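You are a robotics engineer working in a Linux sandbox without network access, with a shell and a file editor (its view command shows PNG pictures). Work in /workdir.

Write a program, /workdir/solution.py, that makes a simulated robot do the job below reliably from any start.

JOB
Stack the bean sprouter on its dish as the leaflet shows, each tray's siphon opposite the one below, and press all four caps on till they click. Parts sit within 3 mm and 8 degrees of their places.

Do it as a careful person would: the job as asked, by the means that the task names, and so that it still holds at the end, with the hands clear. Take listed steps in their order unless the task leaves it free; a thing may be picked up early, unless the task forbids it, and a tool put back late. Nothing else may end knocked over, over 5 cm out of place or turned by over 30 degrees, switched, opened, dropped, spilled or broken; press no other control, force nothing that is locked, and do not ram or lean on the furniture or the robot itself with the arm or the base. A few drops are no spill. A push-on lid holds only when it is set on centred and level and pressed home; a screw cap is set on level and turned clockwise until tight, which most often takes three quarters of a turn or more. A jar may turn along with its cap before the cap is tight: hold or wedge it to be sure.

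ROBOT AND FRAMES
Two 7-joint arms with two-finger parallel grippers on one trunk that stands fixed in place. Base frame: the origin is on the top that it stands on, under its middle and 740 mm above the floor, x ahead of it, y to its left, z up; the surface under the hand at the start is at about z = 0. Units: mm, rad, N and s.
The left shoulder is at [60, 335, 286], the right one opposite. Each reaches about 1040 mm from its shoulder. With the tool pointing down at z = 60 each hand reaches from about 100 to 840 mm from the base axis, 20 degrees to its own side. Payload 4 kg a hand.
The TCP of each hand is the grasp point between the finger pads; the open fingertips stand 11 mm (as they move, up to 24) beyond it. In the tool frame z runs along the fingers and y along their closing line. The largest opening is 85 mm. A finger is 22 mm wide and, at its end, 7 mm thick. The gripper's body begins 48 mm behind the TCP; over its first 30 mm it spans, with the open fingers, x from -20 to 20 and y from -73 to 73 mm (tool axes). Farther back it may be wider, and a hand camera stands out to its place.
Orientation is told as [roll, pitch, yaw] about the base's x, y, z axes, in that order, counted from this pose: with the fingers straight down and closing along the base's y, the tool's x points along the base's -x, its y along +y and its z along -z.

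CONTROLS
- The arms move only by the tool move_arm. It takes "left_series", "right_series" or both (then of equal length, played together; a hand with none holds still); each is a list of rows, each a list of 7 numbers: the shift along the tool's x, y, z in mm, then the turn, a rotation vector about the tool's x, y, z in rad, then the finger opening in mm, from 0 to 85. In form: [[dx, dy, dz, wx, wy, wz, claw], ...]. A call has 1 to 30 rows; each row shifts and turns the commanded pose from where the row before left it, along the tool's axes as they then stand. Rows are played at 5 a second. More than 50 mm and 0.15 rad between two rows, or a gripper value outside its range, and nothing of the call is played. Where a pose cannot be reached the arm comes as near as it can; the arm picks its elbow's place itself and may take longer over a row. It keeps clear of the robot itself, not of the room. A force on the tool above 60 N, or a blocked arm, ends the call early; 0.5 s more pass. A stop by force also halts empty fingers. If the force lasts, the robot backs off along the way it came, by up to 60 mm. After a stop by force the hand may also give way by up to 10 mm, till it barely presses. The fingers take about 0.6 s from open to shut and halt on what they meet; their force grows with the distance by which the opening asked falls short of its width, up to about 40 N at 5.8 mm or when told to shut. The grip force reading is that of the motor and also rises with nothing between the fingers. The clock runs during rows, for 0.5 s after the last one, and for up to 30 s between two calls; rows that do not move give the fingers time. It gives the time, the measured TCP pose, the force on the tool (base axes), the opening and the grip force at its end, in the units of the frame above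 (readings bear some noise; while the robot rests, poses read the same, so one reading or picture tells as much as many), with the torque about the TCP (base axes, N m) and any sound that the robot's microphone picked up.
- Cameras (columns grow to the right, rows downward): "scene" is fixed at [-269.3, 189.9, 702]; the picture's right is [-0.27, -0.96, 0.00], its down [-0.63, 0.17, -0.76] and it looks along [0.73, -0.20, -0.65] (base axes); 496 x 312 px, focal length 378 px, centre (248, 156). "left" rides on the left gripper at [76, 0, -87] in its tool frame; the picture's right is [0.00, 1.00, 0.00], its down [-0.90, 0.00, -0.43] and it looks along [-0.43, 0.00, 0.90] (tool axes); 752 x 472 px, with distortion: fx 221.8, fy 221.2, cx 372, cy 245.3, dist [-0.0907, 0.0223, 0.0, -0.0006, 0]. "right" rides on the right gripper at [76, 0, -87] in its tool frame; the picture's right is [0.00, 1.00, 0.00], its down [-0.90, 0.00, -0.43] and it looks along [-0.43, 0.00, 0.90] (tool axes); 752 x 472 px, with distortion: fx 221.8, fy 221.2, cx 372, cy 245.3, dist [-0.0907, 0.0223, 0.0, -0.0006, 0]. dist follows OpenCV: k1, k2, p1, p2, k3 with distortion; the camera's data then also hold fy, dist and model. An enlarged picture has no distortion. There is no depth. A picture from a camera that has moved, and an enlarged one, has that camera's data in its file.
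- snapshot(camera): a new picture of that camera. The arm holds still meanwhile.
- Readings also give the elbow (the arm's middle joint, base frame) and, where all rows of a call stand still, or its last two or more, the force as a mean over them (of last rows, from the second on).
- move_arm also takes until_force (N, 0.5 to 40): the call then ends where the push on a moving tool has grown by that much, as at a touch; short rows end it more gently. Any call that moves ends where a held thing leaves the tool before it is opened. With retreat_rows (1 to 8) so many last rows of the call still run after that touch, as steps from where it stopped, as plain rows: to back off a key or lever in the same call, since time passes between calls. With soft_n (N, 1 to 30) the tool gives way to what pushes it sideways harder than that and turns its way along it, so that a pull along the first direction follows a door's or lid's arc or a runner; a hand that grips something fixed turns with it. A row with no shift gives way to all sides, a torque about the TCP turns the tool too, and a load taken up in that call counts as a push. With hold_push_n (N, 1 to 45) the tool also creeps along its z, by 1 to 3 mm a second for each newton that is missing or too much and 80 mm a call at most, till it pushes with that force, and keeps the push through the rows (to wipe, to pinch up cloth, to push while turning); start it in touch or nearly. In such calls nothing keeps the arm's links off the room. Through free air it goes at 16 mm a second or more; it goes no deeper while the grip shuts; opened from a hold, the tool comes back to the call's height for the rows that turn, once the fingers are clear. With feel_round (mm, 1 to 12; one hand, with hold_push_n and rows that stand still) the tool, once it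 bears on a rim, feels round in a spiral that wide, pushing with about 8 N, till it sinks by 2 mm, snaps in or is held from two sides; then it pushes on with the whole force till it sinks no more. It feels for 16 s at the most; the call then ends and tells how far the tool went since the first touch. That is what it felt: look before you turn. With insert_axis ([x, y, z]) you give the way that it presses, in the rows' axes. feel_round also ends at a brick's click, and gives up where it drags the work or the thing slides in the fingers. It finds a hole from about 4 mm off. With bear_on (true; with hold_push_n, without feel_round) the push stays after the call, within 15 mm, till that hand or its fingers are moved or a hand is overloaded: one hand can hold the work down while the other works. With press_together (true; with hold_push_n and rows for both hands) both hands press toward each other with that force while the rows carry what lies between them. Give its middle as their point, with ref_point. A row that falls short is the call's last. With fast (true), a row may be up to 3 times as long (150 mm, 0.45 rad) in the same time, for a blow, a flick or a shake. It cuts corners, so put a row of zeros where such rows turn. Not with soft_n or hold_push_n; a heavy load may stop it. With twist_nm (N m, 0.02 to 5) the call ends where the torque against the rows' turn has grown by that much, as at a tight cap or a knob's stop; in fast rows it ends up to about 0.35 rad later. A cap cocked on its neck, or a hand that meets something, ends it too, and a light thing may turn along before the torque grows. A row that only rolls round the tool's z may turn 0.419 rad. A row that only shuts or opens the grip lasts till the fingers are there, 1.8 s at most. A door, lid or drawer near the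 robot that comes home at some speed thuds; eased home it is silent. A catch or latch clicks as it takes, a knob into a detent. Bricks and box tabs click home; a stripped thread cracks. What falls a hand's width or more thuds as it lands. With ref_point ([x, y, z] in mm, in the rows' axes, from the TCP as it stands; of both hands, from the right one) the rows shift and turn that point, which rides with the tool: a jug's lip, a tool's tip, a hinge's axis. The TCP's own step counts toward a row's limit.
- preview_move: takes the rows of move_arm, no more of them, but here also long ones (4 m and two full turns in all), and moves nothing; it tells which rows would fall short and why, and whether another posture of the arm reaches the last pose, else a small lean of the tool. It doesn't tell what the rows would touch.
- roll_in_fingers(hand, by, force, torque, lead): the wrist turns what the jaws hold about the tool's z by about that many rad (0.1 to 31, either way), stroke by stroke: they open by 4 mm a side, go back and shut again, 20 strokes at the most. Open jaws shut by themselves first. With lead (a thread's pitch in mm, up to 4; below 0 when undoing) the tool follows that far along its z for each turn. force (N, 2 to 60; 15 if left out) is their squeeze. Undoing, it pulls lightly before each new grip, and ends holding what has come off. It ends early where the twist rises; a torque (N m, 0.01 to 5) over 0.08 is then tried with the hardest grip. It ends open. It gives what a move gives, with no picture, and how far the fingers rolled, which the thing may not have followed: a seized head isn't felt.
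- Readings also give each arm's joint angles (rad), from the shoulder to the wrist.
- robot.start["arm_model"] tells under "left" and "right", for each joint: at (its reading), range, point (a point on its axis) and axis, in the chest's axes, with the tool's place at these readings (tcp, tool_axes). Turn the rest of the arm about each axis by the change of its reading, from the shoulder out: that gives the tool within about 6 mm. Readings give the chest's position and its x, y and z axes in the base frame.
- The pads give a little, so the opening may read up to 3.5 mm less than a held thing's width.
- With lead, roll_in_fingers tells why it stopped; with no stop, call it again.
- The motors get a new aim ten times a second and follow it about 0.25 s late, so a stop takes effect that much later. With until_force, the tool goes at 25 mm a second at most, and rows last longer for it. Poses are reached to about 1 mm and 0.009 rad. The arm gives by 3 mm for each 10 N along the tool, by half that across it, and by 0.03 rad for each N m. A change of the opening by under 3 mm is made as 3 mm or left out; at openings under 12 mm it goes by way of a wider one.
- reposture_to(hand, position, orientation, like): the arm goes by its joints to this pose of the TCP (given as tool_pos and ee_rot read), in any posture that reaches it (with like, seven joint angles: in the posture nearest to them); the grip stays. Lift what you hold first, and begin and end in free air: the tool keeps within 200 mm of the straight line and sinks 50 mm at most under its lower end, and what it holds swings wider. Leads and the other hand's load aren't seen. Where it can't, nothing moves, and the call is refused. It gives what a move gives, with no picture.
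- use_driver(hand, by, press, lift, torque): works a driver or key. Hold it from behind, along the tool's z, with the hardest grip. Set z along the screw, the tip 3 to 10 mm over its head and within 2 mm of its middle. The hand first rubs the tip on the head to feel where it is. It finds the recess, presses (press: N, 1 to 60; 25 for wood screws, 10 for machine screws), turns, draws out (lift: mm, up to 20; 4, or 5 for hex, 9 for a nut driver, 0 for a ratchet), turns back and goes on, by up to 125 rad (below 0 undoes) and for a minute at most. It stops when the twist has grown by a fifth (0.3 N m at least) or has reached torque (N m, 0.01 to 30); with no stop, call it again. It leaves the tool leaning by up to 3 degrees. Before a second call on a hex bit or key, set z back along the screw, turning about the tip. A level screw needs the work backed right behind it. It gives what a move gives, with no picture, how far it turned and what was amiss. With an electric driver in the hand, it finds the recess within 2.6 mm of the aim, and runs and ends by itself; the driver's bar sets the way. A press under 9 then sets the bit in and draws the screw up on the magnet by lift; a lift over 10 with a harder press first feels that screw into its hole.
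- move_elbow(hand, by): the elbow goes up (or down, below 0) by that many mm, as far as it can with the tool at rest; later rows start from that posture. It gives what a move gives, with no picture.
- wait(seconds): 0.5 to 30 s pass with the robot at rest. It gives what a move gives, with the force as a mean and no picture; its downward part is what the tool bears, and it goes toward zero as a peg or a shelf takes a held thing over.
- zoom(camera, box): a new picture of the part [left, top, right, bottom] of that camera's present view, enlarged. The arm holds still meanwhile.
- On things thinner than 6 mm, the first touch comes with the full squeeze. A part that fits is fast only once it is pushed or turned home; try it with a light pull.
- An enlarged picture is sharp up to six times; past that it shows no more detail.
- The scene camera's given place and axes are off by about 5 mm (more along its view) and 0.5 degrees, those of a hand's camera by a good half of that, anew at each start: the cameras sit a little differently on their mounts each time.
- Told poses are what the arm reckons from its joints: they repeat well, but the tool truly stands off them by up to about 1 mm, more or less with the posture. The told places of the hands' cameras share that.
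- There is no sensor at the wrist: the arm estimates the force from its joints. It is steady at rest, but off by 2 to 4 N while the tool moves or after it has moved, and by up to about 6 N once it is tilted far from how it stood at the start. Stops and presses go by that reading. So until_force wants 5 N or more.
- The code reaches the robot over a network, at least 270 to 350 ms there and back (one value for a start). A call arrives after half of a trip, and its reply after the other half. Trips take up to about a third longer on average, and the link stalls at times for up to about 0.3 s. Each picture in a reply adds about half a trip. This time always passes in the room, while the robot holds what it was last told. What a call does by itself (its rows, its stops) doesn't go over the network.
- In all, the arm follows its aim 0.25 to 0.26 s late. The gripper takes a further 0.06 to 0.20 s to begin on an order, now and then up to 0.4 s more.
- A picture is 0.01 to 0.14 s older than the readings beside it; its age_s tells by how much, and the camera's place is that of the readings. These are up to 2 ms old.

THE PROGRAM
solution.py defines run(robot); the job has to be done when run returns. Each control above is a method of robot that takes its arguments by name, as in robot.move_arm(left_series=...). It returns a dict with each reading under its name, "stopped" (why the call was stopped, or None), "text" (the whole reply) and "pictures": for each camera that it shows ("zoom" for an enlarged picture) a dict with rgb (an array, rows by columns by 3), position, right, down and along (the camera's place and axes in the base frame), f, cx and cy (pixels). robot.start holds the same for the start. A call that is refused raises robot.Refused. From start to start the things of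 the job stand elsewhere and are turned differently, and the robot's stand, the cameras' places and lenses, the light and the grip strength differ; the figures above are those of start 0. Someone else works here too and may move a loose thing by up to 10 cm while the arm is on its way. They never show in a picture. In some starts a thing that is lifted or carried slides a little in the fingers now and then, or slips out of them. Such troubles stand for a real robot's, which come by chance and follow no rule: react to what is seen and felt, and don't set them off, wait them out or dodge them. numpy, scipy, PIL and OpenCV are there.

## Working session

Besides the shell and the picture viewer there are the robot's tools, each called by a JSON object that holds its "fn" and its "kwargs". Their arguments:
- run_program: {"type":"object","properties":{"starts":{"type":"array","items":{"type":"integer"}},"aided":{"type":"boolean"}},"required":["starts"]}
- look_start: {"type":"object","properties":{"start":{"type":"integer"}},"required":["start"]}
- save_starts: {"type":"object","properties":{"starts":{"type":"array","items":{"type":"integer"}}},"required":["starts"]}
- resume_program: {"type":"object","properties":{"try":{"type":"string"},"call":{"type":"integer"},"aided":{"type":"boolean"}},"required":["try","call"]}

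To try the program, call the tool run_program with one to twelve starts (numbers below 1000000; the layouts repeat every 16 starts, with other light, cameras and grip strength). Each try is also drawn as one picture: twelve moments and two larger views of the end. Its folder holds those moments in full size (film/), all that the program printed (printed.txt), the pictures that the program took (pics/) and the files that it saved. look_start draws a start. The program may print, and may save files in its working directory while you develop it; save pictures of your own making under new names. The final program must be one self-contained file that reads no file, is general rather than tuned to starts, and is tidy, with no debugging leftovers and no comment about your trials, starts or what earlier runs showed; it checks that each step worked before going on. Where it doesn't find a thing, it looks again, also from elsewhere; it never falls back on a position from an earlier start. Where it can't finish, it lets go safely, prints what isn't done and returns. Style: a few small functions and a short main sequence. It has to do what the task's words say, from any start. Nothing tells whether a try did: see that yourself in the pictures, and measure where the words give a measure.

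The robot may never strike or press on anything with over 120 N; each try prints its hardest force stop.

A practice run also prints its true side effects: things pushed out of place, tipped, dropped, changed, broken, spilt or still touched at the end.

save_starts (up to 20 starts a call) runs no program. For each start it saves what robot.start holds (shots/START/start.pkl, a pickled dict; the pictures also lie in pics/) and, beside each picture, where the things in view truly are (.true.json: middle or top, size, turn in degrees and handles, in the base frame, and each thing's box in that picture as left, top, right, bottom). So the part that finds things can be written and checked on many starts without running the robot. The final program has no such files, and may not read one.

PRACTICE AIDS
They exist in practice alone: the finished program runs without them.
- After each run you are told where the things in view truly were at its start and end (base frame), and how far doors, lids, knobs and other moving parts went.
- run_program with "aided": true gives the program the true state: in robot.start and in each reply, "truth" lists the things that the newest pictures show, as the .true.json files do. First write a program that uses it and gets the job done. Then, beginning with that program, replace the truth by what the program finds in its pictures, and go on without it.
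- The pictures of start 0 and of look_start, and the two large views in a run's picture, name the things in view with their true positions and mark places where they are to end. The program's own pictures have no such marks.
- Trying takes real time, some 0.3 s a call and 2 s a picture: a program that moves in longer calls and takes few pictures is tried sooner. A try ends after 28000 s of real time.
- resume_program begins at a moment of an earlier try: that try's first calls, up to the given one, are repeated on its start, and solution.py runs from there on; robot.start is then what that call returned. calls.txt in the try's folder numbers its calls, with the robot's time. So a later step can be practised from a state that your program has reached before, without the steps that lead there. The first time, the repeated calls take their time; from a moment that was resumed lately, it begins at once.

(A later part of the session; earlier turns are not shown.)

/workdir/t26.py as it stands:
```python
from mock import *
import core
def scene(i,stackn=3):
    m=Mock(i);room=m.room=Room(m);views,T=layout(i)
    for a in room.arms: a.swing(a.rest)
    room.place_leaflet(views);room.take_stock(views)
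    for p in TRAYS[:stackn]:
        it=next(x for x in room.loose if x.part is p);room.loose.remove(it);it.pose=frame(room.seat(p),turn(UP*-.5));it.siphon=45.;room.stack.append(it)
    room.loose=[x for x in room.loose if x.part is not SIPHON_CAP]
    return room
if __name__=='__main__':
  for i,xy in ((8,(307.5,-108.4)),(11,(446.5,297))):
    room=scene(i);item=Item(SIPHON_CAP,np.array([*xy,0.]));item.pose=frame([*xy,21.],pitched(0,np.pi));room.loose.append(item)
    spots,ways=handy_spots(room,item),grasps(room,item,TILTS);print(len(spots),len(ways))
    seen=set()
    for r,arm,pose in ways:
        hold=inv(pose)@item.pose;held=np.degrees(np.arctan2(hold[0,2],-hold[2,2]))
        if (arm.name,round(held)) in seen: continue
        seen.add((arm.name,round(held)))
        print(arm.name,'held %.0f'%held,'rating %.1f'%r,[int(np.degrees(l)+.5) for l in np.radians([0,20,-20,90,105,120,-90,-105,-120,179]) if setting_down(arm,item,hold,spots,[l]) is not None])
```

```bash
cd /workdir && cat src/c_arm.py src/d_room.py
```

```text
# ---------------------------------------------------------------- the arms

SHOULDER = np.array([60.0, 330.0, 286.0])
UPPER_ARM, FOREARM, HAND = LINKS = np.array([420.8, 314.3, 309.5])
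FINGERS = 24.3         # how far the nearly shut fingertips stand beyond the TCP
WIDE_OPEN = 85.0
HOVER = 85.0           # how far back from a grasp the hand stands to look
LIFT = 70.0            # how far a part is lifted before it is carried
TOUCH = 8.0            # N

# Balls that cover the hand: x, y, z in the tool frame, and radius. The fingers' are by the pads.
HAND_BALLS = np.array([(0, 0, -63, 24), (0, 50, -63, 24), (0, -50, -63, 24), (0, 25, -88, 28),
                       (0, -25, -88, 28), (0, 0, -118, 40), (0, 0, -160, 44), (0, 0, -210, 48),
                       (0, 0, -260, 48), (74, 0, -102, 29), (56, 25, -165, 27), (56, -25, -165, 27),
                       (-42, 9, -94, 14), (-42, -9, -94, 14), (-36, 0, -116, 24)], float)
FINGER_BALLS = np.array([(0, 4, 14, 12), (0, 7, -6, 13), (0, 14, -30, 18)], float)


def tool_axes(facing, tilt=0.0):
    """Tool axes with the camera towards `facing` and the fingers leaning that way by `tilt`."""
    return pitched(facing + np.pi, np.pi + tilt)


class Arm:
    """One arm with its hand and camera. It is kept in an upright plane, the elbow up.

    A posture is (swing, shoulder, elbow, and the wrist's twist, bend and roll).
    """

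    def __init__(self, robot, name, room):
        self.robot, self.name, self.room = robot, name, room
        self.side = 1 if name == "left" else -1
        self.shoulder = SHOULDER * [1, self.side, 1]
        self.reading, self.gap, self.mount = robot.start, WIDE_OPEN, np.zeros(6)
        self.lens, self.lens_pose, self.aim = View(robot.start["pictures"][name]), self.pose, self.pose
        self.rest = frame([450, 320 * self.side, 640], tool_axes(0.0, np.pi / 4))
        self.load, self.hold, self.clicked, self.gauged = None, None, False, False
        self.resting = self.balls(self.posture(self.rest), WIDE_OPEN)

    @property
    def other(self):
        return next(arm for arm in self.room.arms if arm is not self)

    def read(self, key):
        return np.array(self.reading[f"{self.name}_{key}"])

    @property
    def pose(self):
        turned = Rotation.from_euler("xyz", self.read("ee_rot")).as_matrix()
        return frame(self.read("tool_pos"), turned @ tool_axes(np.pi))

    def is_at(self, pose, within=5.0):
        difference = self.pose - pose
        return norm(difference[:3, 3]) < within and norm(difference[:3, :3]) < 0.1

    def holds(self, item):
        """Whether the opening fits the item; a cap that was astray may be held by its ends or corners."""
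        width, top = item.part.width, item.part.top
        least, most = (min(width, top), width + 8.5) if item.astray else (width, width)
        return least - 4.0 < self.read("finger_gap") < most + 2.5

    def posture(self, pose):
        """The posture that puts the tool in that pose."""
        wrist = backed(pose, HAND)[:3, 3] - self.shoulder
        elbow = np.arccos(np.clip((wrist @ wrist - UPPER_ARM ** 2 - FOREARM ** 2)
                                  / (2 * UPPER_ARM * FOREARM), -1, 1))
        shoulder = (np.arctan2(norm(wrist[:2]), wrist[2])
                    - np.arctan2(FOREARM * np.sin(elbow), UPPER_ARM + FOREARM * np.cos(elbow)))
        axes = pitched(bearing(wrist), shoulder + elbow).T @ pose[:3, :3]
        x, y, z = axes[:, 2]
        twist = np.arctan2(2 * x * y, x * x - y * y + 0.001) / 2
        bend = np.arctan2(x * np.cos(twist) + y * np.sin(twist), z)
        return np.array([bearing(wrist), shoulder, elbow, twist, bend,
                         bearing(-axes[:, 0] @ pitched(twist, bend))])

    def reaches(self, pose):
        swing, _, elbow, twist, bend, roll = np.abs(self.posture(pose))
        return swing < 2.3 and 0.4 < elbow < 2.42 and twist < 1.2 and bend < 1.95 and roll < 2.6

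    def chain(self, posture):
        """The places of the elbow and the wrist in that posture, and the tool's pose."""
        swing, shoulder, elbow, twist, bend, roll = posture
        forearm = pitched(swing, shoulder + elbow)
        axes = forearm @ pitched(twist, bend) @ turn(UP * (roll + np.pi))
        links = np.array([pitched(swing, shoulder)[:, 2], forearm[:, 2], axes[:, 2]]) * LINKS[:, None]
        elbow, wrist, tool = self.shoulder + np.cumsum(links, 0)
        return elbow, wrist, frame(tool, axes)

    def balls(self, posture, gap, loaded=False):
        """Balls (x, y, z, radius) that cover the arm in that posture, and what it holds if `loaded`."""
        elbow, wrist, pose = self.chain(posture)
        links = np.r_[np.linspace(self.shoulder, elbow, 7)[3:], np.linspace(elbow, wrist, 6)[1:]]
        finger = FINGER_BALLS + [0, gap / 2, 0, 0]
        hand = np.r_[HAND_BALLS, finger, finger * [1, -1, 1, 1]]
        if loaded and self.load:
            hand = np.r_[hand, part_balls(self.load.part, self.hold)]
        return np.r_[np.c_[links, np.full(len(links), 56.0)], np.c_[carried(pose, hand[:, :3]), hand[:, 3]]]

    def call(self, control, **arguments):
        try:
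            return getattr(self.robot, control)(**arguments)
        except self.robot.Refused as refusal:
            raise Trouble(f"the {self.name} arm refused {control}: {refusal}") from None

    def act(self, control, aim, **arguments):
        """Run a control that takes the commanded pose to `aim`; True if it was stopped early."""
        self.reading = self.call(control, **arguments)
        self.aim = self.pose if self.reading["stopped"] else aim
        self.clicked |= any(sound in str(self.reading.get("heard")) for sound in ("snap", "click"))
        if self.load and not self.holds(self.load):
            part, self.load = self.load.part, None
            raise Trouble(f"the {part.name} slipped out of the fingers")
        return bool(self.reading["stopped"])

    def swing(self, pose):
        """Go to the pose by the joints."""
        swing, shoulder, elbow, twist, bend, roll = self.posture(pose)
        angles = Rotation.from_matrix(pose[:3, :3] @ tool_axes(np.pi).T).as_euler("xyz")
        joints = [-self.side * swing, shoulder, 0.0, elbow, self.side * twist, bend, self.side * roll]
        self.act("reposture_to", pose, hand=self.name, position=pose[:3, 3].tolist(),
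                 orientation=angles.tolist(), like=joints)
        if not self.is_at(pose):
            raise Trouble(f"the {self.name} arm was held up on its way")

    def slide(self, pose, step=15.0, **options):
        """Go to the pose in a straight line; True if it was stopped early."""
        way = inv(self.aim) @ pose
        spin = Rotation.from_matrix(way[:3, :3]).as_rotvec()
        count = int(np.clip(np.ceil(max(norm(way[:3, 3]) / step, norm(spin) / 0.05)), 1, 30))
        rows = [[*way[:3, 3] @ turn(spin * k / count) / count, *spin / count] for k in range(count)]
        return self.play(rows, **options)

    def play(self, rows, **options):
        """Play rows of shifts and turns at the present opening; True if it was stopped early."""
        series, aim = [[*map(float, row), self.gap] for row in rows], self.aim
        for row in series:
            aim = aim @ frame(row[:3], turn(row[3:6]))
        return self.act("move_arm", aim, **{f"{self.name}_series": series}, **options)

    def grip(self, gap):
        self.gap = float(gap)
        self.play(np.zeros((2, 6)))

    def snapshot(self):
        return View(self.call("snapshot", camera=self.name)["pictures"][self.name], self.mount)

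    def zoom(self, item):
        """An enlarged picture of the item."""
        ring = AROUND * (item.part.radius + 16)
        points = carried(self.lens_pose @ inv(self.pose) @ item.pose, np.r_[ring, ring + UP * item.part.top])
        pixels = np.clip(self.lens.project(points), 0, self.lens.size).astype(int)
        box = [*pixels.min(0).tolist(), *pixels.max(0).tolist()]
        return View(self.call("zoom", camera=self.name, box=box)["pictures"]["zoom"], self.mount)


# ---------------------------------------------------------------- the table and what is on it

# The robot's own stands, as upright cylinders (x, y, radius, top), and its camera pole as balls.
STANDS = np.array([(-12, 0, 53, 52), (23, 0, 28, 106), (-30, 0, 34, 106), (-95, 0, 40, 106),
                   (60, 330, 56, 340), (60, -330, 56, 340)], float)
POLE = np.linspace((-10, 0, 100, 26), (-190, 0, 700, 30), 24)


class Item:
    """A part and its pose: the origin at its foot, z along its axis, x towards a tray's siphon."""

    def __init__(self, part, foot, axis=UP):
        self.part, self.pose = part, frame(foot, lean_to(axis))
        self.siphon, self.capped = None, False
        self.astray = self.in_tray      # a cap in a tight place, to be got out however it lies

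    @property
    def foot(self):
        return self.pose[:3, 3]

    @property
    def axis(self):
        return self.pose[:3, 2]

    @property
    def yaw(self):
        return bearing(self.pose[:3, 0])

    @property
    def upright(self):
        return self.axis[2] > 0.7

    @property
    def in_tray(self):
        return self.part in CAPS and self.base[2] > 5

    @property
    def base(self):
        """The point under its middle on which it rests, even if it has toppled."""
        if self.upright:
            return self.foot
        half = self.part.top / 2
        return self.foot + self.axis * half - UP * (half if self.axis[2] < -0.7 else self.part.radius)

    def place(self, view, foot, axis):
        """Take on the measured foot and axis, and the turn that the view shows a tray to have."""
        yaw = self.yaw
        siphon = find_siphon(view, self.part, foot, axis) if self.part in TRAYS and not self.capped else None
        if siphon is not None:
            local = (siphon - foot) @ lean_to(axis)
            yaw, self.siphon = bearing(local), norm(local[:2])
        self.pose = frame(foot, lean_to(axis) @ turn(UP * yaw))

    def drop(self, pose):
        """It is let go on the table in that pose, and comes to stand or to lie."""
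        self.pose, self.astray = pose, False
        if self.upright:
            self.settle(0.0)
        elif self.axis[2] > -0.7:
            self.pose = frame([*self.foot[:2], self.part.radius], pitched(bearing(self.axis), np.pi / 2))

    def settle(self, level):
        """It stands upright at that level."""
        self.pose = frame([*self.foot[:2], level], turn(UP * self.yaw))


def part_balls(part, pose):
    """Balls (x, y, z, radius) that cover a part."""
    if part in CAPS:
        return np.r_[carried(pose, UP * part.top / 2), part.radius + 4][None]
    centres = np.r_[AROUND[::2] * (part.radius - 22), [[0, 0, 0]]] + UP * 23
    return np.c_[carried(pose, centres), np.full(len(centres), 25.0)]


class Room:
    """The arms and what is known around them: the leaflet, the wall, the loose parts, the stack."""

    def __init__(self, robot):
        self.arms = [Arm(robot, name, self) for name in ("left", "right")]
        self.leaflet, self.wall = None, None
        self.loose, self.stack, self.centres, self.todo = [], [], [], list(LEAFLET_ORDER)

    def place_leaflet(self, views):
        """Find the leaflet, which also tells on which side the wall is."""
        front, angle, score = find_leaflet(views)
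        if score > 0.25:
            self.leaflet = frame(front, turn(UP * angle))
            normal = heading(np.round(angle / (np.pi / 2)) * np.pi / 2)
            rear = carried(self.leaflet, np.array([LEAFLET_DEPTH, 0, 0]))
            self.wall = normal, max(rear @ normal, 410.0)

    def leaflet_gaps(self, points):
        """How far each point is from the leaflet's board and from the room for a prop behind its middle."""
        back, across, height = carried(inv(self.leaflet), points).T
        slope = np.hypot(1, LEAFLET_LEAN)
        front = (height * LEAFLET_LEAN - back) / slope
        beyond = (back * LEAFLET_LEAN + height) / slope - LEAFLET_TOP * slope
        board = [np.abs(front), beyond, np.abs(across) - LEAFLET_HALF]
        prop = [front, np.maximum(height - LEAFLET_TOP, back - LEAFLET_DEPTH), np.abs(across) - LEAFLET_HALF / 2]
        return norm(np.maximum([board, prop], 0), axis=1).min(0) - 15

    def gaps(self, points, without=()):
        """How far each point is from the nearest thing but the table and the arms."""
        items = [(*item.base[:2], item.part.radius, item.base[2] + item.part.top)
                 for item in self.loose + self.stack if item not in without and not item.astray]
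        cylinders = np.array([*STANDS, *items])
        beside = apart(points[:, None], cylinders[:, :3]) - cylinders[:, 2]
        above = points[:, 2:] - cylinders[:, 3]
        outside = np.hypot(np.maximum(beside, 0), np.maximum(above, 0))
        gaps = [(outside + np.minimum(np.maximum(beside, above), 0)).min(1),
                (norm(points[:, None] - POLE[:, :3], axis=-1) - POLE[:, 3]).min(1)]
        if self.leaflet is not None:
            gaps += [self.leaflet_gaps(points), self.wall[1] - points @ self.wall[0]]
        return np.min(gaps, 0)

    def clearance(self, balls, without=()):
        return (self.gaps(balls[:, :3], without) - balls[:, 3]).min()

    def around(self, item):
        """The item and what it stands in or on."""
        return [other for other in self.loose + self.stack if apart(other.base, item.base) < other.part.radius]

    def host(self, cap):
        """The part into which a cap has fallen."""
        hosts = [item for item in self.loose + self.stack[-1:] if item.part not in CAPS]
        return min(hosts, key=lambda host: apart(host.foot, cap.foot))

    def sightings(self, views, part, level=0.0, without=()):
        """(weight, foot) of the places where the views show such a part, the surest first."""
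        found = [(misfit, foot) for view in views for misfit, foot in spot(view, part, level)
                 if -90 < foot[0] < 1100 and abs(foot[1]) < 620
                 and self.gaps(np.linspace(foot + UP * part.top, view.origin, 120), without).min() > -8]
        places = []
        for misfit, foot in sorted(found, key=first):
            place = next((place for place in places if apart(place[1], foot) < 20), None)
            if place:
                place[0] += 1.5 - misfit
            else:
                places.append([1.5 - misfit, foot])
        return sorted(places, key=first, reverse=True)

    def strays(self, views, part):
        """Sightings of a fallen part: of a cap in a tray or on the lid, of a tray or the lid on anything."""
        if part not in CAPS:
            return list(spot_askew(views, part))
        return [place for host in self.stack[-1:] + self.loose if host.part not in CAPS
                for place in self.sightings(views, part, host.foot[2] + TRAY_FLOOR, self.around(host))
                if apart(place[1], host.foot) < 65]

    def take_stock(self, views):
        """Find the stack and the loose parts anew; True if all of them are well seen."""
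        self.loose = []
        top = self.stack[-1] if self.stack else Item(DISH, np.zeros(3))
        found = [place for place in self.sightings(views, top.part, top.foot[2], self.stack)
                 if not self.stack or apart(place[1], top.foot) < 130][:1]
        if found and apart(found[0][1], top.foot) > 6:
            self.stack = self.stack or [top]
            self.shift_stack(found[0][1])
        for part in sorted(dict.fromkeys(self.todo), key=lambda part: -part.radius):
            places = self.sightings(views, part) + (self.strays(views, part) if part is self.todo[0] else [])
            places = sorted(places, key=first, reverse=True)[:self.todo.count(part)]
            self.loose += [Item(part, *place[1:]) for place in places]
            found += places
        return len(found) > len(self.todo) and all(place[0] > 0.9 for place in found)

    def notice(self, view, wanted):
        """Follow the wanted item, and whatever has plainly been moved, to where the view shows it."""
        for item in self.loose + self.stack[-1:]:
            if item.upright and item.axis[2] < 0.997:
                continue
            twins = [other.base for other in self.loose if other is not item and other.part is item.part]
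            places = [(apart(foot, item.base), weight, foot)
                      for weight, foot in self.sightings([view], item.part, item.base[2], self.around(item))
                      if all(apart(foot, twin) > 15 for twin in twins)]
            distance, weight, foot = min(places, key=first, default=(np.inf, 0, None))
            if distance < 130 and (item is wanted and distance > 4 or distance > 20 and weight > 0.9):
                if item in self.stack:
                    self.shift_stack(foot)
                else:
                    item.pose = frame(foot - item.base) @ item.pose

    def shift_stack(self, foot):
        """The stack's top is seen there."""
        shift = frame((foot - self.stack[-1].foot) * [1, 1, 0])
        for item in self.stack:
            item.pose = shift @ item.pose

    def centre_stack(self, foot, weight=1):
        """The stack's top is measured there; earlier measurements count too, unless it was moved."""
        self.shift_stack(foot)
        if self.centres and apart(np.mean(self.centres, 0), foot) > 4.5:
            self.centres = []
        self.centres += [foot] * weight

    def seat(self, part):
        """Where the part's foot belongs on the stack; central parts keep as near its mean axis as they can."""
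        top = self.stack[-1]
        if part is SIPHON_CAP:
            return carried(top.pose, np.array([top.siphon, 0, TRAY_FLOOR]))
        play, height = (0.8, LID_SHOULDER) if part is VENT_CAP else (2.0, top.part.top - SKIRT)
        off = (np.mean(self.centres or [top.foot], 0) - top.foot) * [1, 1, 0]
        return top.foot + off / max(1.0, norm(off) / play) + UP * height
```

```bash
cd /workdir && cat src/e_move.py src/f_plan.py
```

```text
# ---------------------------------------------------------------- getting about

def clearance(arm, posture, gap, without=(), in_air=False):
    """How far the arm is from everything, the other arm at rest included.

    In the air, what it holds counts too, and the fingers must keep off the table.
    """
    balls, other = arm.balls(posture, gap, in_air), arm.other.resting
    between = norm(balls[:, None, :3] - other[:, :3], axis=-1) - balls[:, 3:] - other[:, 3]
    heights = balls[:, 2] - balls[:, 3]
    lowest = heights.min() - 10 if in_air else heights[:-2 * len(FINGER_BALLS)].min()
    return min(arm.room.clearance(balls, without), between.min() - 15, lowest - 3)


def rate(arm, poses, gap, without=(), in_air=False):
    """How good these poses are for the arm; -inf if one is out of reach or touches something."""
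    if not all(arm.reaches(pose) for pose in poses):
        return -np.inf
    postures = [arm.posture(pose) for pose in poses]
    spare = min(clearance(arm, posture, gap, without, in_air) for posture in postures)
    _, _, elbow, twist, _, roll = postures[0]
    effort = (2 * abs(elbow - 1.5) + 2 * abs(twist) + abs(roll)
              + 1.5 * np.abs(postures[0] - arm.posture(arm.pose)).sum())
    return min(spare, 20) - effort if spare > 3 else -np.inf


def lifted(arm, pose, height):
    """The pose raised to that height; by the shoulder alone where the wrist could not follow."""
    rise = height - pose[2, 3]
    if arm.reaches(raised(pose, rise)):
        return raised(pose, rise)
    return arm.chain(arm.posture(pose) - [0, rise / apart(pose[:3, 3], arm.shoulder), 0, 0, 0, 0])[2]


def routes(arm, goal):
    """Lists of poses that lead to the goal, the lowest and plainest first."""
    here = arm.pose
    way, middle = (goal - here)[:3, 3], (arm.posture(here) + arm.posture(goal)) / 2
    if arm.load and way[2] > 30 and norm(way[:2]) > 100:
        yield [raised(goal, -way[2]), goal]
    if arm.load and way[2] > 30 and norm(way[:2]) > 230:
        near = frame(-170 * heading(bearing(way))) @ goal
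        yield [raised(near, -way[2]), near, goal]
    for height in (0, 125, 160, 210, 260, 320, 380, 440):
        rise, fall = ([lifted(arm, pose, height)] if pose[2, 3] < height - 10 else [] for pose in (here, goal))
        yield rise + fall + [goal]
        for swing in (middle[0], 0.0, -0.5 * arm.side):
            wrist = frame(arm.shoulder + heading(swing) * 330, arm.chain([swing, *middle[1:]])[2][:3, :3])
            via, level = backed(wrist, -HAND), max(height, min(here[2, 3], goal[2, 3], 160))
            yield rise + [raised(via, level - via[2, 3])] + fall + [goal]


def travel(arm, goal):
    """Take the arm to the goal through free air, with the other arm out of the way."""
    if arm.is_at(goal):
        return
    if goal is not arm.rest:
        travel(arm.other, arm.other.rest)
    gap, best, legs = max(arm.gap, arm.read("finger_gap")), 2.0, None
    for route in (route for route in routes(arm, goal) if all(map(arm.reaches, route[:-1]))):
        postures = [arm.posture(pose) for pose in [arm.pose] + route]
        clearances = [clearance(arm, posture, gap, in_air=True)
                      for leg in zip(postures, postures[1:]) for posture in np.linspace(*leg, 25)]
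        spare = min(clearances) - min(clearances[0], clearances[-1], 25) + 20
        if spare > best:
            best, legs = spare, list(zip(postures, postures[1:], route))
        if spare > 17:
            break
    if legs is None:
        raise Trouble(f"there is no free way for the {arm.name} arm")
    for start, end, pose in legs:
        pieces = int(np.abs(end - start)[:4].max() / 0.8) + 1
        for posture in np.linspace(start, end, pieces + 1)[1:-1]:
            arm.swing(arm.chain(posture)[2])
        arm.swing(pose)


# ---------------------------------------------------------------- looking

# Where a hand goes to look over the table: x, y to its own side, z, and the camera's side.
LOOKOUTS = [(400, 270, 400, 0.0), (430, 200, 400, np.pi / 2), (430, 200, 400, -np.pi / 2),
            (620, 150, 330, 1.9), (300, 120, 330, 1.0), (450, 420, 300, 0.0)]

# From where a hand looks at the dish to gauge its camera: the dish in the tool frame, and the roll.
GAUGE_VIEWS = [((0, 0, 90), -1.9), ((0, 0, 90), 0.0), ((0, 0, 90), 1.9),
               ((0, 110, 170), 0.8), ((-100, -60, 170), -0.8)]


def first_look(room):
    """Lift the hands over everything and turn them about; the views on the way."""
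    for arm in room.arms:
        arm.slide(raised(arm.pose, 400 - arm.pose[2, 3]), step=30)
    views = [arm.snapshot() for arm in room.arms]
    for arm in sorted(room.arms, key=lambda arm: -abs(arm.pose[1, 3])):
        sideways = -arm.side * np.sign(arm.read("joint angles")[6]) * np.pi / 2
        for x, y, facing in ((430, 230, sideways), (400, 270, 0.0)):
            arm.swing(frame([x, y * arm.side, 400], tool_axes(facing)))
            views.append(arm.snapshot())
    return views


def survey(room, views=()):
    """Look over the table from more and more places till all that is needed is well seen."""
    views = list(views)
    for x, y, z, facing in LOOKOUTS:
        if views and room.leaflet is None:
            room.place_leaflet(views)
        if views and room.take_stock(views) and room.leaflet is not None:
            return
        for arm in room.arms:
            pose = frame([x, y * arm.side, z], tool_axes(facing * arm.side))
            if rate(arm, [pose], WIDE_OPEN) > -np.inf:
                travel(arm, pose)
                views.append(arm.snapshot())
    room.take_stock(views)


def viewpoint(arm, item, offsets, facings=ALL_ROUND):
    """The best pose that has the middle of the item's top at one of these tool-frame offsets."""
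    top = item.foot + UP * item.part.top
    poses = [frame(top, tool_axes(facing)) @ frame(-np.array(offset))
             for offset in offsets for facing in facings]
    return best_of((rate(arm, [pose], max(arm.gap, 30), in_air=True), pose) for pose in poses)


def gauge_poses(arm, item):
    """Poses from which the hand's camera sees the item from several sides."""
    for offset, roll in GAUGE_VIEWS:
        facings = bearing(item.foot - arm.shoulder) + roll + np.array([0, -0.4, 0.4])
        poses = [viewpoint(arm, item, [offset + UP * rise], facings) for rise in (0, 50, 110)]
        yield from [pose for pose in poses if pose is not None][:1]


def gauge(arm):
    """Find how the hand's camera truly sits, from views of the stack's rim."""
    top, pictures = arm.room.stack[-1], []
    for pose in gauge_poses(arm, top):
        travel(arm, pose)
        if not pictures:
            arm.room.notice(arm.snapshot(), top)
        pictures.append(arm.zoom(top).picture)
    mount, foot, error = fit_mount(pictures, top.part, top.foot)
    if error > 0.5:
        raise Trouble(f"the {arm.name} camera could not be gauged")
    arm.mount, arm.gauged = mount, True
    arm.room.centre_stack(foot, weight=3)


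def measure(arm, item):
    """Measure a tray, the lid or the dish from where the hand stands."""
    arm.room.notice(arm.snapshot(), item)
    view, seated = arm.zoom(item), item in arm.room.stack
    foot, axis, share = fit(view, item.part, item.foot, item.axis, 2.0, 0.0001 if seated else 0.05)
    if share < 0.4:
        raise Trouble(f"the {item.part.name} is not to be seen where it was")
    level = item.foot[2] if seated else 0.0
    if seated:
        arm.room.centre_stack(foot)
    item.place(view, foot, axis)
    if seated or abs(foot[2]) < 2.5 and norm(axis[:2]) < 0.025:
        item.settle(level)


def measure_cap(arm, item):
    """Measure a loose cap, and the part that it may lie in; of a cap that is astray, only its place."""
    if item.in_tray:
        measure(arm, arm.room.host(item))
    arm.room.notice(arm.snapshot(), item)
    pose = find_cap(arm.zoom(item), item.part, item.base, item.axis)
    if pose is None:
        raise Trouble(f"the {item.part.name} is not to be seen where it was")
    item.pose = pose
    if item.astray:
        item.pose = frame(item.base)


def measure_hold(arm):
    """Measure how the held item sits in the fingers."""
    item = arm.load
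    item.pose = arm.pose @ arm.hold
    view, lean = arm.zoom(item), 0.001 if item.part in CAPS else 0.05
    foot, axis, share = fit(view, item.part, item.foot, item.axis, 3.0, lean, reach=10.0)
    if share < 0.25:
        raise Trouble(f"the {item.part.name} sits badly in the fingers")
    item.place(view, foot, axis)
    arm.hold = inv(arm.pose) @ item.pose
# ---------------------------------------------------------------- planning

TILTS = np.radians([-35, -28, -20, -12, 0, 12, 24, 34, 42, 49, 55, 62])
LEANS = np.radians([0, 20, -20, 90, -90, 179])      # a cap that is let go at 20 degrees rocks upright
TABLE_SPOTS = np.mgrid[150:800:33, -330:331:33, :1].reshape(3, -1).T.astype(float)


def grasp_pose(item, facing, tilt):
    """The tool's pose with the ends of the pads on the item's axis, clear of what lies below."""
    axes = lean_to(item.axis if item.upright else UP) @ tool_axes(facing, tilt)
    across, _, along = item.axis @ axes
    tips = item.part.tips if item.in_tray or item.upright and not item.astray else 2.5
    height = max(0.0, tips - 10 * along + 11 * abs(across))
    pose = backed(frame(item.foot + item.axis * height, axes), FINGERS - 10)
    lowest = backed(pose, -FINGERS)[2, 3] - 11 * abs(axes[2, 0])
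    return raised(pose, max(0.0, item.base[2] + 2.5 - lowest))


def leeway(pose, tray):
    """How far fingers that close in the tray keep from its wall, its post and its siphon."""
    swept = carried(inv(tray.pose) @ pose, np.mgrid[-11:12:5.5, -26:27:4, :1].reshape(3, -1).T)
    out = apart(swept, 0.0)
    return min(69 - out.max(), out.min() - 10, apart(swept, (tray.siphon or 0) * heading(0.0)).min() - 7)


def grasps(room, item, tilts):
    """(rating, arm, pose) of the ways in which a hand can take the item, the best first."""
    without, ways, asides = room.around(item), [], [0]
    if item.astray:
        tilts, asides = ([0], range(-9, 10, 3)) if item.in_tray else (tilts, [0, -4, 4, -8, 8])
    for arm, tilt, aside in product(room.arms, tilts, asides):
        facings = ALL_ROUND
        if abs(item.axis[2]) < 0.7:
            facings = bearing(item.axis) + np.array([0, np.pi])
        elif tilt and not item.astray:
            facings = bearing(item.foot - arm.shoulder) + np.array([0, -0.2, 0.2, -0.45, 0.45, -0.8, 0.8])
        for facing in facings:
            pose = grasp_pose(item, facing, tilt) @ frame([aside, 0, 0])
            rating = rate(arm, [backed(pose, HOVER), pose, raised(pose, LIFT)], item.part.width + 18, without)
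            cramped = max(0, 3 - leeway(pose, room.host(item))) if item.in_tray else 0
            if rating > -np.inf and cramped < 7:
                ways.append((rating - 8 * abs(np.sin(tilt)) - 12 * cramped - 3 * abs(aside), arm, pose))
    return sorted(ways, key=first, reverse=True)


def seating(arm, item, hold):
    """The best pose for the tool to seat the item when it holds it so; None if there is none."""
    top, seat = arm.room.stack[-1], arm.room.seat(item.part)
    keyed = item.siphon is not None and top.part in TRAYS
    poses = [frame(seat, turn(UP * yaw)) @ inv(hold) for yaw in ([top.yaw + np.pi] if keyed else ALL_ROUND)]
    if item.part is SIPHON_CAP:     # the fingers have room to open only along the tray's wall
        poses = [pose for pose in poses if abs(pose[:3, 1] @ top.pose[:3, 0]) < 0.43]
    return best_of((rate(arm, [raised(pose, 40), pose], item.part.width + 12, [item, *arm.room.stack]), pose)
                   for pose in poses)


def direct_way(room, item):
    """(arm, grasp) to take the item from above and seat it; None if there is no such way."""
    for _, arm, pose in grasps(room, item, [0]) if item.upright and not item.astray else []:
        holds = [inv(pose) @ item.pose @ frame(0.0, turn(UP * slack)) for slack in (-0.12, 0.12)]
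        if all(seating(arm, item, hold) is not None for hold in holds):
            return arm, pose


def handy_spots(room, item):
    """Free places from which a hand can take the item to the stack, the near and roomy ones first."""
    trial = Item(item.part, np.zeros(3))
    hold = inv(grasp_pose(trial, 0.0, 0.0))
    arms = [arm for arm in room.arms if seating(arm, trial, hold) is not None]

    def handy(arm, foot):
        poses = [grasp_pose(Item(item.part, foot), facing, 0.0) for facing in ALL_ROUND[::3]]
        return 300 < apart(foot, arm.shoulder) < 675 and 4 <= sum(
            rate(arm, [backed(pose, HOVER), pose], item.part.width + 30, [item]) > -np.inf for pose in poses)

    spots = [(room.clearance(part_balls(item.part, frame(foot)), [item]), foot) for foot in TABLE_SPOTS]
    spots.sort(key=lambda spot: apart(spot[1], item.foot) - (6 * min(spot[0], 60) if item.part in CAPS else 0))
    return [foot for spare, foot in spots if spare > 25 and any(handy(arm, foot) for arm in arms)]


def setting_down(arm, item, hold, spots, leans):
    """The tool's pose that sets the item on the first of the spots within the arm's reach, or None.

    The item leans outwards as it is let go. Where a toppled cap is left as it was, the hand must
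    be able to take it from beyond, so as to turn it next time.
    """
    closing, held = hold[1, :3], np.arctan2(hold[0, 2], -hold[2, 2])
    leans = [lean for lean in leans if -0.7 < wrap(held - lean) < 1.15]
    for lean, roll, foot in product(leans, [0] if item.upright else [0, 2.4, -2.4], spots):
        facing = bearing(foot - arm.shoulder) + roll
        height = item.part.radius * abs(np.sin(lean)) - item.part.top * min(0, np.cos(lean))
        axes = turn(UP * (facing - np.pi / 2 - bearing(closing))) @ turn(-closing * lean)
        pose = frame(foot + UP * height, axes) @ inv(hold)
        poses = [backed(pose, HOVER), raised(pose, LIFT), pose]
        if not item.upright and np.cos(lean) < item.axis[2] + 0.3:
            beyond = frame(foot + UP * 25, tool_axes(bearing(axes[:, 2]), TILTS[0]))
            poses += [backed(beyond, HOVER), beyond]
        if rate(arm, poses, item.part.width + 18, [item]) > -np.inf:
            return pose


def detour(room, item):
    """(arm, grasp) to take the item in any way and set it down handier."""
    spots, ways = handy_spots(room, item), grasps(room, item, TILTS)
    for lean, (_, arm, pose) in product(LEANS[:1] if item.upright else LEANS, ways):
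        if setting_down(arm, item, inv(pose) @ item.pose, spots, [lean]) is not None:
            return arm, pose
    if item.part in CAPS and not item.astray:
        item.pose, item.astray = frame(item.base), True
        return detour(room, item)
    raise Trouble(f"no hand can get at the {item.part.name}")
```

```bash
cd /workdir && cat src/g_job.py; cat build.py; cat mock.py | head -150
```

```text
# ---------------------------------------------------------------- handling

def approach(room, item):
    """Hover over the item till it is measured from the hand that will take it; that hand and its grasp."""
    looked = None
    for looks in range(7):
        arm, grasp = direct_way(room, item) or detour(room, item)
        if looked is arm and arm.is_at(backed(grasp, HOVER), 20):
            return arm, grasp
        travel(arm, backed(grasp, HOVER))
        if looked is arm and looks > 3:
            return arm, grasp
        (measure_cap if item.part in CAPS else measure)(arm, item)
        looked = arm
    raise Trouble(f"the {item.part.name} keeps moving")


def take(arm, item, grasp):
    """Close in from the hover, grip the item and lift it."""
    arm.gap = item.part.width + 18
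    arm.slide(backed(grasp, 55))
    if arm.slide(grasp, step=4, until_force=TOUCH):
        raise Trouble(f"the fingers met something on the way to the {item.part.name}")
    arm.grip(0)
    if not arm.holds(item):
        raise Trouble(f"the fingers missed the {item.part.name}")
    arm.room.loose.remove(item)
    arm.load, arm.hold = item, inv(arm.pose) @ item.pose
    arm.slide(raised(arm.pose, LIFT), step=10)


def lower(arm, pose):
    """Lower the tool to the pose till it bears; by how much it stays above it."""
    if not arm.slide(raised(pose, 22), step=5, until_force=TOUCH):
        arm.slide(raised(pose, -4), step=2, until_force=TOUCH)
    return arm.pose[2, 3] - pose[2, 3]


def release(arm):
    """Open the fingers a little; what they held counts as loose again."""
    item, arm.load = arm.load, None
    item.pose = arm.pose @ arm.hold
    arm.room.loose.append(item)
    arm.grip(arm.read("finger_gap") + 12)


def withdraw(arm):
    """Draw the hand back to the hover and open it wide."""
    arm.slide(backed(arm.pose, 50), step=10)
    arm.gap = WIDE_OPEN
    arm.slide(backed(arm.pose, HOVER - 50))


def set_down(arm):
    """Put the held item on a free spot of the table.

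    If it bears too soon, something lies there; if so at the next spot too, it has slid in the fingers.
    """
    item = arm.load
    item.pose = arm.pose @ arm.hold
    leans = LEANS[:1] if item.upright else LEANS
    for retry in (False, True):
        pose = setting_down(arm, item, arm.hold, handy_spots(arm.room, item), leans)
        if pose is None:
            raise Trouble(f"there is no room to set the {item.part.name} down")
        travel(arm, raised(pose, LIFT))
        if lower(arm, pose) < 12 or retry:
            break
        arm.slide(raised(pose, LIFT))
        arm.room.loose.append(Item(DISH, pose[:3, 3] * [1, 1, 0]))      # an obstacle till the next survey
    release(arm)
    item.drop(pose @ arm.hold)
    withdraw(arm)


def free_hands(room):
    """Set down what is held and lift the hands clear."""
    for arm in room.arms:
        if arm.load:
            set_down(arm)
        elif arm.gap < WIDE_OPEN:
            if arm.gap == 0:
                arm.grip(min(arm.read("finger_gap") + 12, WIDE_OPEN - 1))
            withdraw(arm)


def fetch(room, part):
    """Get such a part into a hand that can seat it; that hand."""
    items = [item for item in room.loose if item.part is part]
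    if not items:
        raise Trouble(f"the {part.name} was not found")
    item = min(items, key=lambda item: (not item.astray, apart(item.base, room.stack[-1].foot)))
    for _ in range(6):
        arm, grasp = approach(room, item)
        direct = direct_way(room, item)
        take(arm, item, grasp)
        if direct:
            return arm
        set_down(arm)
    raise Trouble(f"the {part.name} could not be brought near")


# ---------------------------------------------------------------- the job

def seat_pose(arm):
    """The tool's pose that seats the held item."""
    pose = seating(arm, arm.load, arm.hold)
    if pose is None:
        raise Trouble(f"the {arm.name} hand cannot seat the {arm.load.part.name}")
    return pose


def line_up(arm):
    """Look at the stack and the held item once more; the tool's pose that seats the item."""
    top, lookout = arm.room.stack[-1], raised(seat_pose(arm), 50)
    if arm.load.part not in CAPS:
        beside = [(90, 145, 140), (90, -145, 140)]
        lookout = viewpoint(arm, top, beside, [bearing(lookout[:3, 0])])
        lookout = viewpoint(arm, top, beside) if lookout is None else lookout
        if lookout is None:
            raise Trouble("there is no place from which to see the stack")
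    travel(arm, lookout)
    measure(arm, top)
    travel(arm, raised(seat_pose(arm), 50))
    measure_hold(arm)
    if arm.load.part in TRAYS and arm.load.siphon is None:
        raise Trouble(f"the siphon of the {arm.load.part.name} was not seen")
    return seat_pose(arm)


def stack_on(arm):
    """Set the held tray or lid on the stack and see that it sits right."""
    room, item, top = arm.room, arm.load, arm.room.stack[-1]
    pose = line_up(arm)
    if lower(arm, pose) > 4.5:
        arm.slide(raised(pose, 50))
        raise Trouble(f"the {item.part.name} did not go down into the {top.part.name}")
    release(arm)
    withdraw(arm)
    measure(arm, item)
    seat = room.seat(item.part)
    turned = abs(wrap(item.yaw - top.yaw - np.pi)) if item.part in TRAYS and top.part in TRAYS else 0.0
    if norm(item.foot - seat) > 2.5 or norm(item.axis[:2]) > 0.025 or turned > np.radians(4):
        raise Trouble(f"the {item.part.name} does not sit right")
    item.settle(seat[2])
    room.loose.remove(item)
    room.stack.append(item)


def slip_on(arm, pose):
    """Lower the held cap over its spigot; where it catches on the head, try round the lowest spot."""
    lowest, centre, aim = np.inf, pose, pose
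    for attempt in range(16):
        short = lower(arm, aim)
        if -3 < short < 4:
            return
        if not 0 < short < 21:
            break
        if short < lowest:
            lowest, centre = short, frame((arm.pose - pose)[:3, 3] * [1, 1, 0]) @ pose
        aim = frame(1.3 * heading(2.4 * attempt)) @ centre
    arm.slide(raised(pose, 50))
    raise Trouble(f"the {arm.load.part.name} did not go over its spigot")


def press(arm, item):
    """Push on the cap with the shut fingertips, harder and harder till it clicks."""
    top = [*item.foot[:2], arm.room.seat(item.part)[2] + item.part.top + FINGERS]
    on_top = frame(top, tool_axes(bearing(arm.pose[:3, 0])))
    arm.slide(raised(on_top, 10), step=8)
    arm.grip(0)
    arm.slide(raised(on_top, -3), step=2, until_force=TOUCH)
    # The push leans towards the shoulder, or the arm would creep outwards and drag the tray along.
    way = 0.085 * heading(bearing(arm.shoulder - item.foot)) - UP
    step = np.r_[3 * way @ on_top[:3, :3], 0, 0, 0]
    for steps in range(1, 15):
        arm.play([step / 2] * 2)
        if arm.clicked or arm.read("contact_force")[2] > 48 or arm.pose[2, 3] < on_top[2, 3] - 5:
            break
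    arm.play([-step] * (steps + 1))


def press_on(arm):
    """Set the held cap on its spigot and press it home."""
    item, pose = arm.load, line_up(arm)
    arm.clicked = False
    slip_on(arm, pose)
    release(arm)
    if not arm.clicked:
        press(arm, item)
    withdraw(arm)
    if not arm.clicked:
        raise Trouble(f"the {item.part.name} did not click")
    arm.room.loose.remove(item)
    arm.room.stack[-1].capped = True


def add(room, part):
    """Do the leaflet's next step; after a mishap, look over the table and try again."""
    for attempt in range(8):
        try:
            if attempt:
                free_hands(room)
                survey(room)
            if not room.stack:
                raise Trouble("the dish was not found")
            for arm in room.arms:
                if not arm.gauged:
                    gauge(arm)
            (press_on if part in CAPS else stack_on)(fetch(room, part))
            room.todo.remove(part)
            return
        except Trouble as trouble:
            print(f"Trouble: {trouble}.")
    raise Trouble(f"the {part.name} could not be put on")


def run(robot):
    room = Room(robot)
    try:
        survey(room, first_look(room))
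        for part in LEAFLET_ORDER:
            add(room, part)
        print("The sprouter is stacked and all four caps have clicked.")
    except Trouble as trouble:
        print(f"Giving up: {trouble}. Not put on: {', '.join(part.name for part in room.todo)}.")
    try:
        free_hands(room)
        for arm in room.arms:
            travel(arm, arm.rest)
    except Trouble as trouble:
        print(f"The hands could not be put to rest: {trouble}.")
import sys,glob
s=''.join(open(f).read().rstrip('\n')+'\n\n\n' for f in sorted(glob.glob('/workdir/src/[a-z]_*.py'))).rstrip('\n')+'\n'
open('/workdir/core.py','w').write(s)
if 'final' in sys.argv: open('/workdir/solution.py','w').write(s)
elif 'dev' in sys.argv: open('/workdir/solution.py','w').write(s+'\n\n'+open('/workdir/harness.py').read())
import sys,time,pickle,glob,numpy as np
from core import *
import core
from tools_truth import start
np.set_printoptions(precision=2,suppress=True,linewidth=200)
class Mock:
    class Refused(Exception): pass
    def __init__(s,i):
        s.start=start(i%16);s.r={k:v for k,v in s.start.items() if k!='pictures'};s.n=0;s.room=None;s.t=0;s.width=0
    def setp(s,h,T):
        s.r=dict(s.r);s.r[h+'_tool_pos']=T[:3,3].tolist();s.r[h+'_ee_rot']=Rotation.from_matrix(T[:3,:3]@tool_axes(np.pi).T).as_euler('xyz').tolist();s.n+=1;s.r['heard']=None
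    def arm(s,h): return s.room.arms[h=='right']
    def move_arm(s,**k):
        h='left' if 'left_series' in k else 'right';a=s.arm(h);T=a.aim
        for r in k[h+'_series']: T=T@frame(r[:3],turn(r[3:6]))
        s.setp(h,T);g=r[6];s.r[h+'_finger_gap']=max(g,s.width);s.r['heard']='snap';s.t+=.8+.2*len(k[h+'_series'])
        if not a.reaches(T) and s.room.stack: print('   slide out of reach',h,T[:3,3],a.posture(T))
        return s.r
    def reposture_to(s,hand,position,orientation,like):
        a=s.arm(hand);q=a.posture(a.pose)
        T=frame(position,Rotation.from_euler('xyz',orientation).as_matrix()@tool_axes(np.pi));s.setp(hand,T);s.t+=1.5+2.8*np.abs(a.posture(T)-q).max()
        if s.room.stack:
            c=[clearance(a,p,max(a.gap,s.width),in_air=True) for p in np.linspace(q,a.posture(T),15)]
            if min(c)<4: print(f'<{hand[0]} {a.load.part.name[:3] if a.load else "-"} {c[0]:.0f},{min(c):.0f},{c[-1]:.0f}@{position[0]:.0f},{position[1]:.0f},{position[2]:.0f}>',end=' ')
        if V: print('    swing',hand,np.round(position),a.posture(T))
        return s.r
def layout(i):
    f=glob.glob(f'runs/01[01]_start{16+i%16}/snaps.pkl')[0];S,T=pickle.load(open(f,'rb'));return [View(s['pic']) for s in S],T
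V='-v' in sys.argv;TOPPLE='-t' in sys.argv
SD,LOW=core.set_down,core.lower
def go(i,jitter=0):
    m=Mock(i);room=m.room=Room(m);views,T=layout(i)
    for a in room.arms: a.swing(frame([400,270*a.side,400],tool_axes(0.)))
    room.place_leaflet(views);ok=room.take_stock(views);rng=np.random.default_rng(i)
    print('layout',i,len(room.loose),room.stack[0].foot[:2].round(),end=' ')
    if jitter:
        for it in room.loose+room.stack:
            for _ in range(20):
                p=it.pose.copy();p[:2,3]+=rng.uniform(-jitter,jitter,2)
                if room.clearance(part_balls(it.part,p),[it])>8: it.pose=p;break
    if TOPPLE:
        for it in room.loose:
            if it.part in CAPS: it.pose=frame(it.foot+UP*it.part.radius,pitched(rng.uniform(0,6.28),np.pi/2)) if rng.random()<.7 else frame(it.foot+UP*it.part.top,pitched(0,np.pi))
    def measure(arm,item,*a,**k):
        m.width=item.part.width or 0
        if arm.load: m.width=arm.load.part.width
        if item.part in TRAYS and item.siphon is None: item.siphon=45.0;item.pose=frame(item.foot,turn(UP*rng.uniform(0,6.28)))
        if item.part not in CAPS and item.foot[2]>10 and item not in room.stack: item.pose[2,3]=room.seat(item.part)[2]
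    core.measure=core.measure_cap=measure;core.measure_hold=lambda arm:None;core.lower=lambda a,p:LOW(a,raised(p,4))+4
    class Z: picture=None
    for a in room.arms: a.snapshot=lambda:None;a.zoom=lambda it:Z
    room.notice=lambda *a:None
    def survey(*a): raise KeyError
    core.survey=survey
    core.fit_mount=lambda p,*a:((len(p)<5 and print('G%d'%len(p),end=' ')) or np.zeros(6),a[1],0)
    def set_down(arm):
        it=arm.load;f=it.foot.copy();t=np.degrees(np.arccos(-arm.pose[2,2]));z=it.axis[2];SD(arm);V and print(f'[{it.part.name[:2]} {arm.name[0]} {t:.0f} {f[0]:.0f},{f[1]:.0f}'+(f' {z:.0f}>{it.axis[2]:.0f}]' if z<.9 else ']'),end=' ')
    core.set_down=set_down;t0=time.time()
    try:
        for part in LEAFLET_ORDER: add(room,part)
        for arm in room.arms: travel(arm,arm.rest)
    except (Trouble,KeyError) as t: print('FAIL',t,[(it.foot.round(),it.axis) for it in room.loose if it.part is room.todo[0]])
    print('sim %.0f cpu %.0f'%(m.t,time.time()-t0),flush=True)
if __name__=='__main__':
    for i in [int(x) for x in sys.argv[1:] if x.isdigit()] or range(16): go(i,60 if i>=16 else 0)
```

```bash
cd /workdir && python3 build.py && export OMP_NUM_THREADS=1 && (timeout 560 python3 mock.py $(seq 0 15) > m1.txt 2>&1 & timeout 560 python3 mock.py $(seq 16 31) > m2.txt 2>&1; wait); cat m1.txt m2.txt; awk 'length>112' core.py; cat t34.py; cat t27.py
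```

```text
layout 0 8 [511. -62.] sim 462 cpu 19
layout 1 8 [480.  45.] sim 485 cpu 21
layout 2 8 [497.  67.] sim 427 cpu 16
layout 3 8 [202. 146.] sim 455 cpu 10
layout 4 8 [350.  97.] sim 424 cpu 13
layout 5 8 [221.  94.] sim 452 cpu 13
layout 6 8 [186. -89.] sim 493 cpu 12
layout 7 8 [451. -51.] sim 418 cpu 13
layout 8 8 [421.  65.] sim 373 cpu 3
layout 9 8 [451.  52.] sim 380 cpu 3
layout 10 8 [449.   3.] sim 423 cpu 17
layout 11 8 [214. 101.] sim 416 cpu 4
layout 12 8 [483. -96.] sim 455 cpu 13
layout 13 8 [205.  32.] sim 423 cpu 10
layout 14 8 [448.  83.] sim 411 cpu 14
layout 15 8 [506.   3.] sim 469 cpu 14
layout 16 8 [511. -62.] sim 454 cpu 19
layout 17 8 [480.  45.] sim 523 cpu 27
layout 18 8 [497.  67.] sim 446 cpu 19
layout 19 8 [202. 146.] sim 531 cpu 13
layout 20 8 [350.  97.] sim 464 cpu 19
layout 21 8 [221.  94.] sim 449 cpu 15
layout 22 8 [186. -89.] sim 473 cpu 13
layout 23 8 [451. -51.] sim 462 cpu 13
layout 24 8 [421.  65.] sim 374 cpu 4
layout 25 8 [451.  52.] sim 372 cpu 3
layout 26 8 [449.   3.] sim 409 cpu 16
layout 27 8 [214. 101.] sim 407 cpu 9
layout 28 8 [483. -96.] Trouble: no hand can get at the green tray.
FAIL  [(array([1015.,  -16.,    0.]), array([0., 0., 1.]))]
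sim 80 cpu 1
layout 29 8 [205.  32.] sim 427 cpu 9
layout 30 8 [448.  83.] sim 428 cpu 16
layout 31 8 [506.   3.] sim 444 cpu 16
        prop = [front, np.maximum(height - LEAFLET_TOP, back - LEAFLET_DEPTH), np.abs(across) - LEAFLET_HALF / 2]
from mock import *
from t26 import scene
def ok(room,xy,tilts,asides,part=SIPHON_CAP):
    item=Item(part,np.array([*xy,0.]))
    for tilt in tilts:
      for arm in room.arms:
        for aside,facing in product(asides,ALL_ROUND):
            pose=grasp_pose(item,facing,tilt)@frame([aside,0,0])
            if arm.reaches(pose) and rate(arm,[backed(pose,HOVER),pose,raised(pose,LIFT)],36,[item])>-np.inf: return True
for i in map(int,sys.argv[1:]):
    room=scene(i);room.loose=[];print('layout',i,room.wall,room.leaflet[:2,3].round(),room.stack[0].foot.round())
    for y in range(560,-561,-40):
        s=''
        for x in range(-20,1060,30):
            g=room.gaps(np.array([[x,y,9.]]))[0]
            s+='#' if g<5 else '.' if ok(room,(x,y),[0,-.35,.35],[0,9,-9]) else 'o' if ok(room,(x,y),[-.6,.6,.85,1.08],[0]) else 'X'
        print('%5d'%y,s,flush=True)
"""Monte Carlo of toppled caps: how many regrasps till direct"""
from mock import *
import core
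from t26 import scene
def trial(i,part,state,rng,near):
    room=scene(i,3 if part is VENT_CAP else int(rng.integers(1,4)))
    if part is VENT_CAP:
        it=next(x for x in room.loose if x.part is LID);room.loose.remove(it);it.pose=frame(room.seat(LID));room.stack.append(it)
        room.loose=[]
    while True:
        xy=room.stack[0].foot[:2]+heading(rng.uniform(0,6.28))[:2]*(79+part.radius+rng.uniform(0,20) if near else rng.uniform(110,380))
        if 120<xy[0]<800 and abs(xy[1])<450 and room.gaps(np.array([[*xy,8.]]))[0]>part.radius-1: break
    item=Item(part,np.array([*xy,0.]))
    if state=='inv': item.pose=frame([*xy,part.top],pitched(0,np.pi))
    if state=='lie':
        ax=pitched(rng.uniform(0,6.28),np.pi/2);item.pose=frame(np.array([*xy,part.radius])-ax[:,2]*part.top/2,ax)
    room.loose.append(item);out=[];t0=time.process_time()
    for k in range(7):
        if direct_way(room,item): out.append('OK');break
        true=item.pose.copy()
        try: arm,g=detour(room,item)
        except Trouble as t: out.append('FAIL');break
        astray=item.astray;hold=inv(g)@item.pose;th=inv(g)@true
        p=setting_down(arm,item,hold,handy_spots(room,item),LEANS[:1] if item.upright else LEANS)
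        out.append('%s%s t%.0f>%.0f z%.1f'%(arm.name[0],'A' if astray else '',np.degrees(np.arccos(np.clip(-g[2,2],-1,1))),np.degrees(np.arccos(np.clip(-p[2,2],-1,1))),(p@hold)[2,2]))
        item.drop(p@(th if astray else hold))
    else: out.append('LOOP')
    print(i,part.name[:3],state,xy.round(),room.stack[0].foot[:2].round(),len(room.stack),' | '.join(out),'cpu %.0f'%(time.process_time()-t0),flush=True)
seed=int(sys.argv[1]);rng=np.random.default_rng(seed)
for i in range(16):
    for part,state,near in ([(SIPHON_CAP,"inv",0),(VENT_CAP,"inv",0)] if seed==1 else [(VENT_CAP,'lie',0),(SIPHON_CAP,'lie',0),(VENT_CAP,'lie',1)]): trial(i,part,state,rng,near)
```

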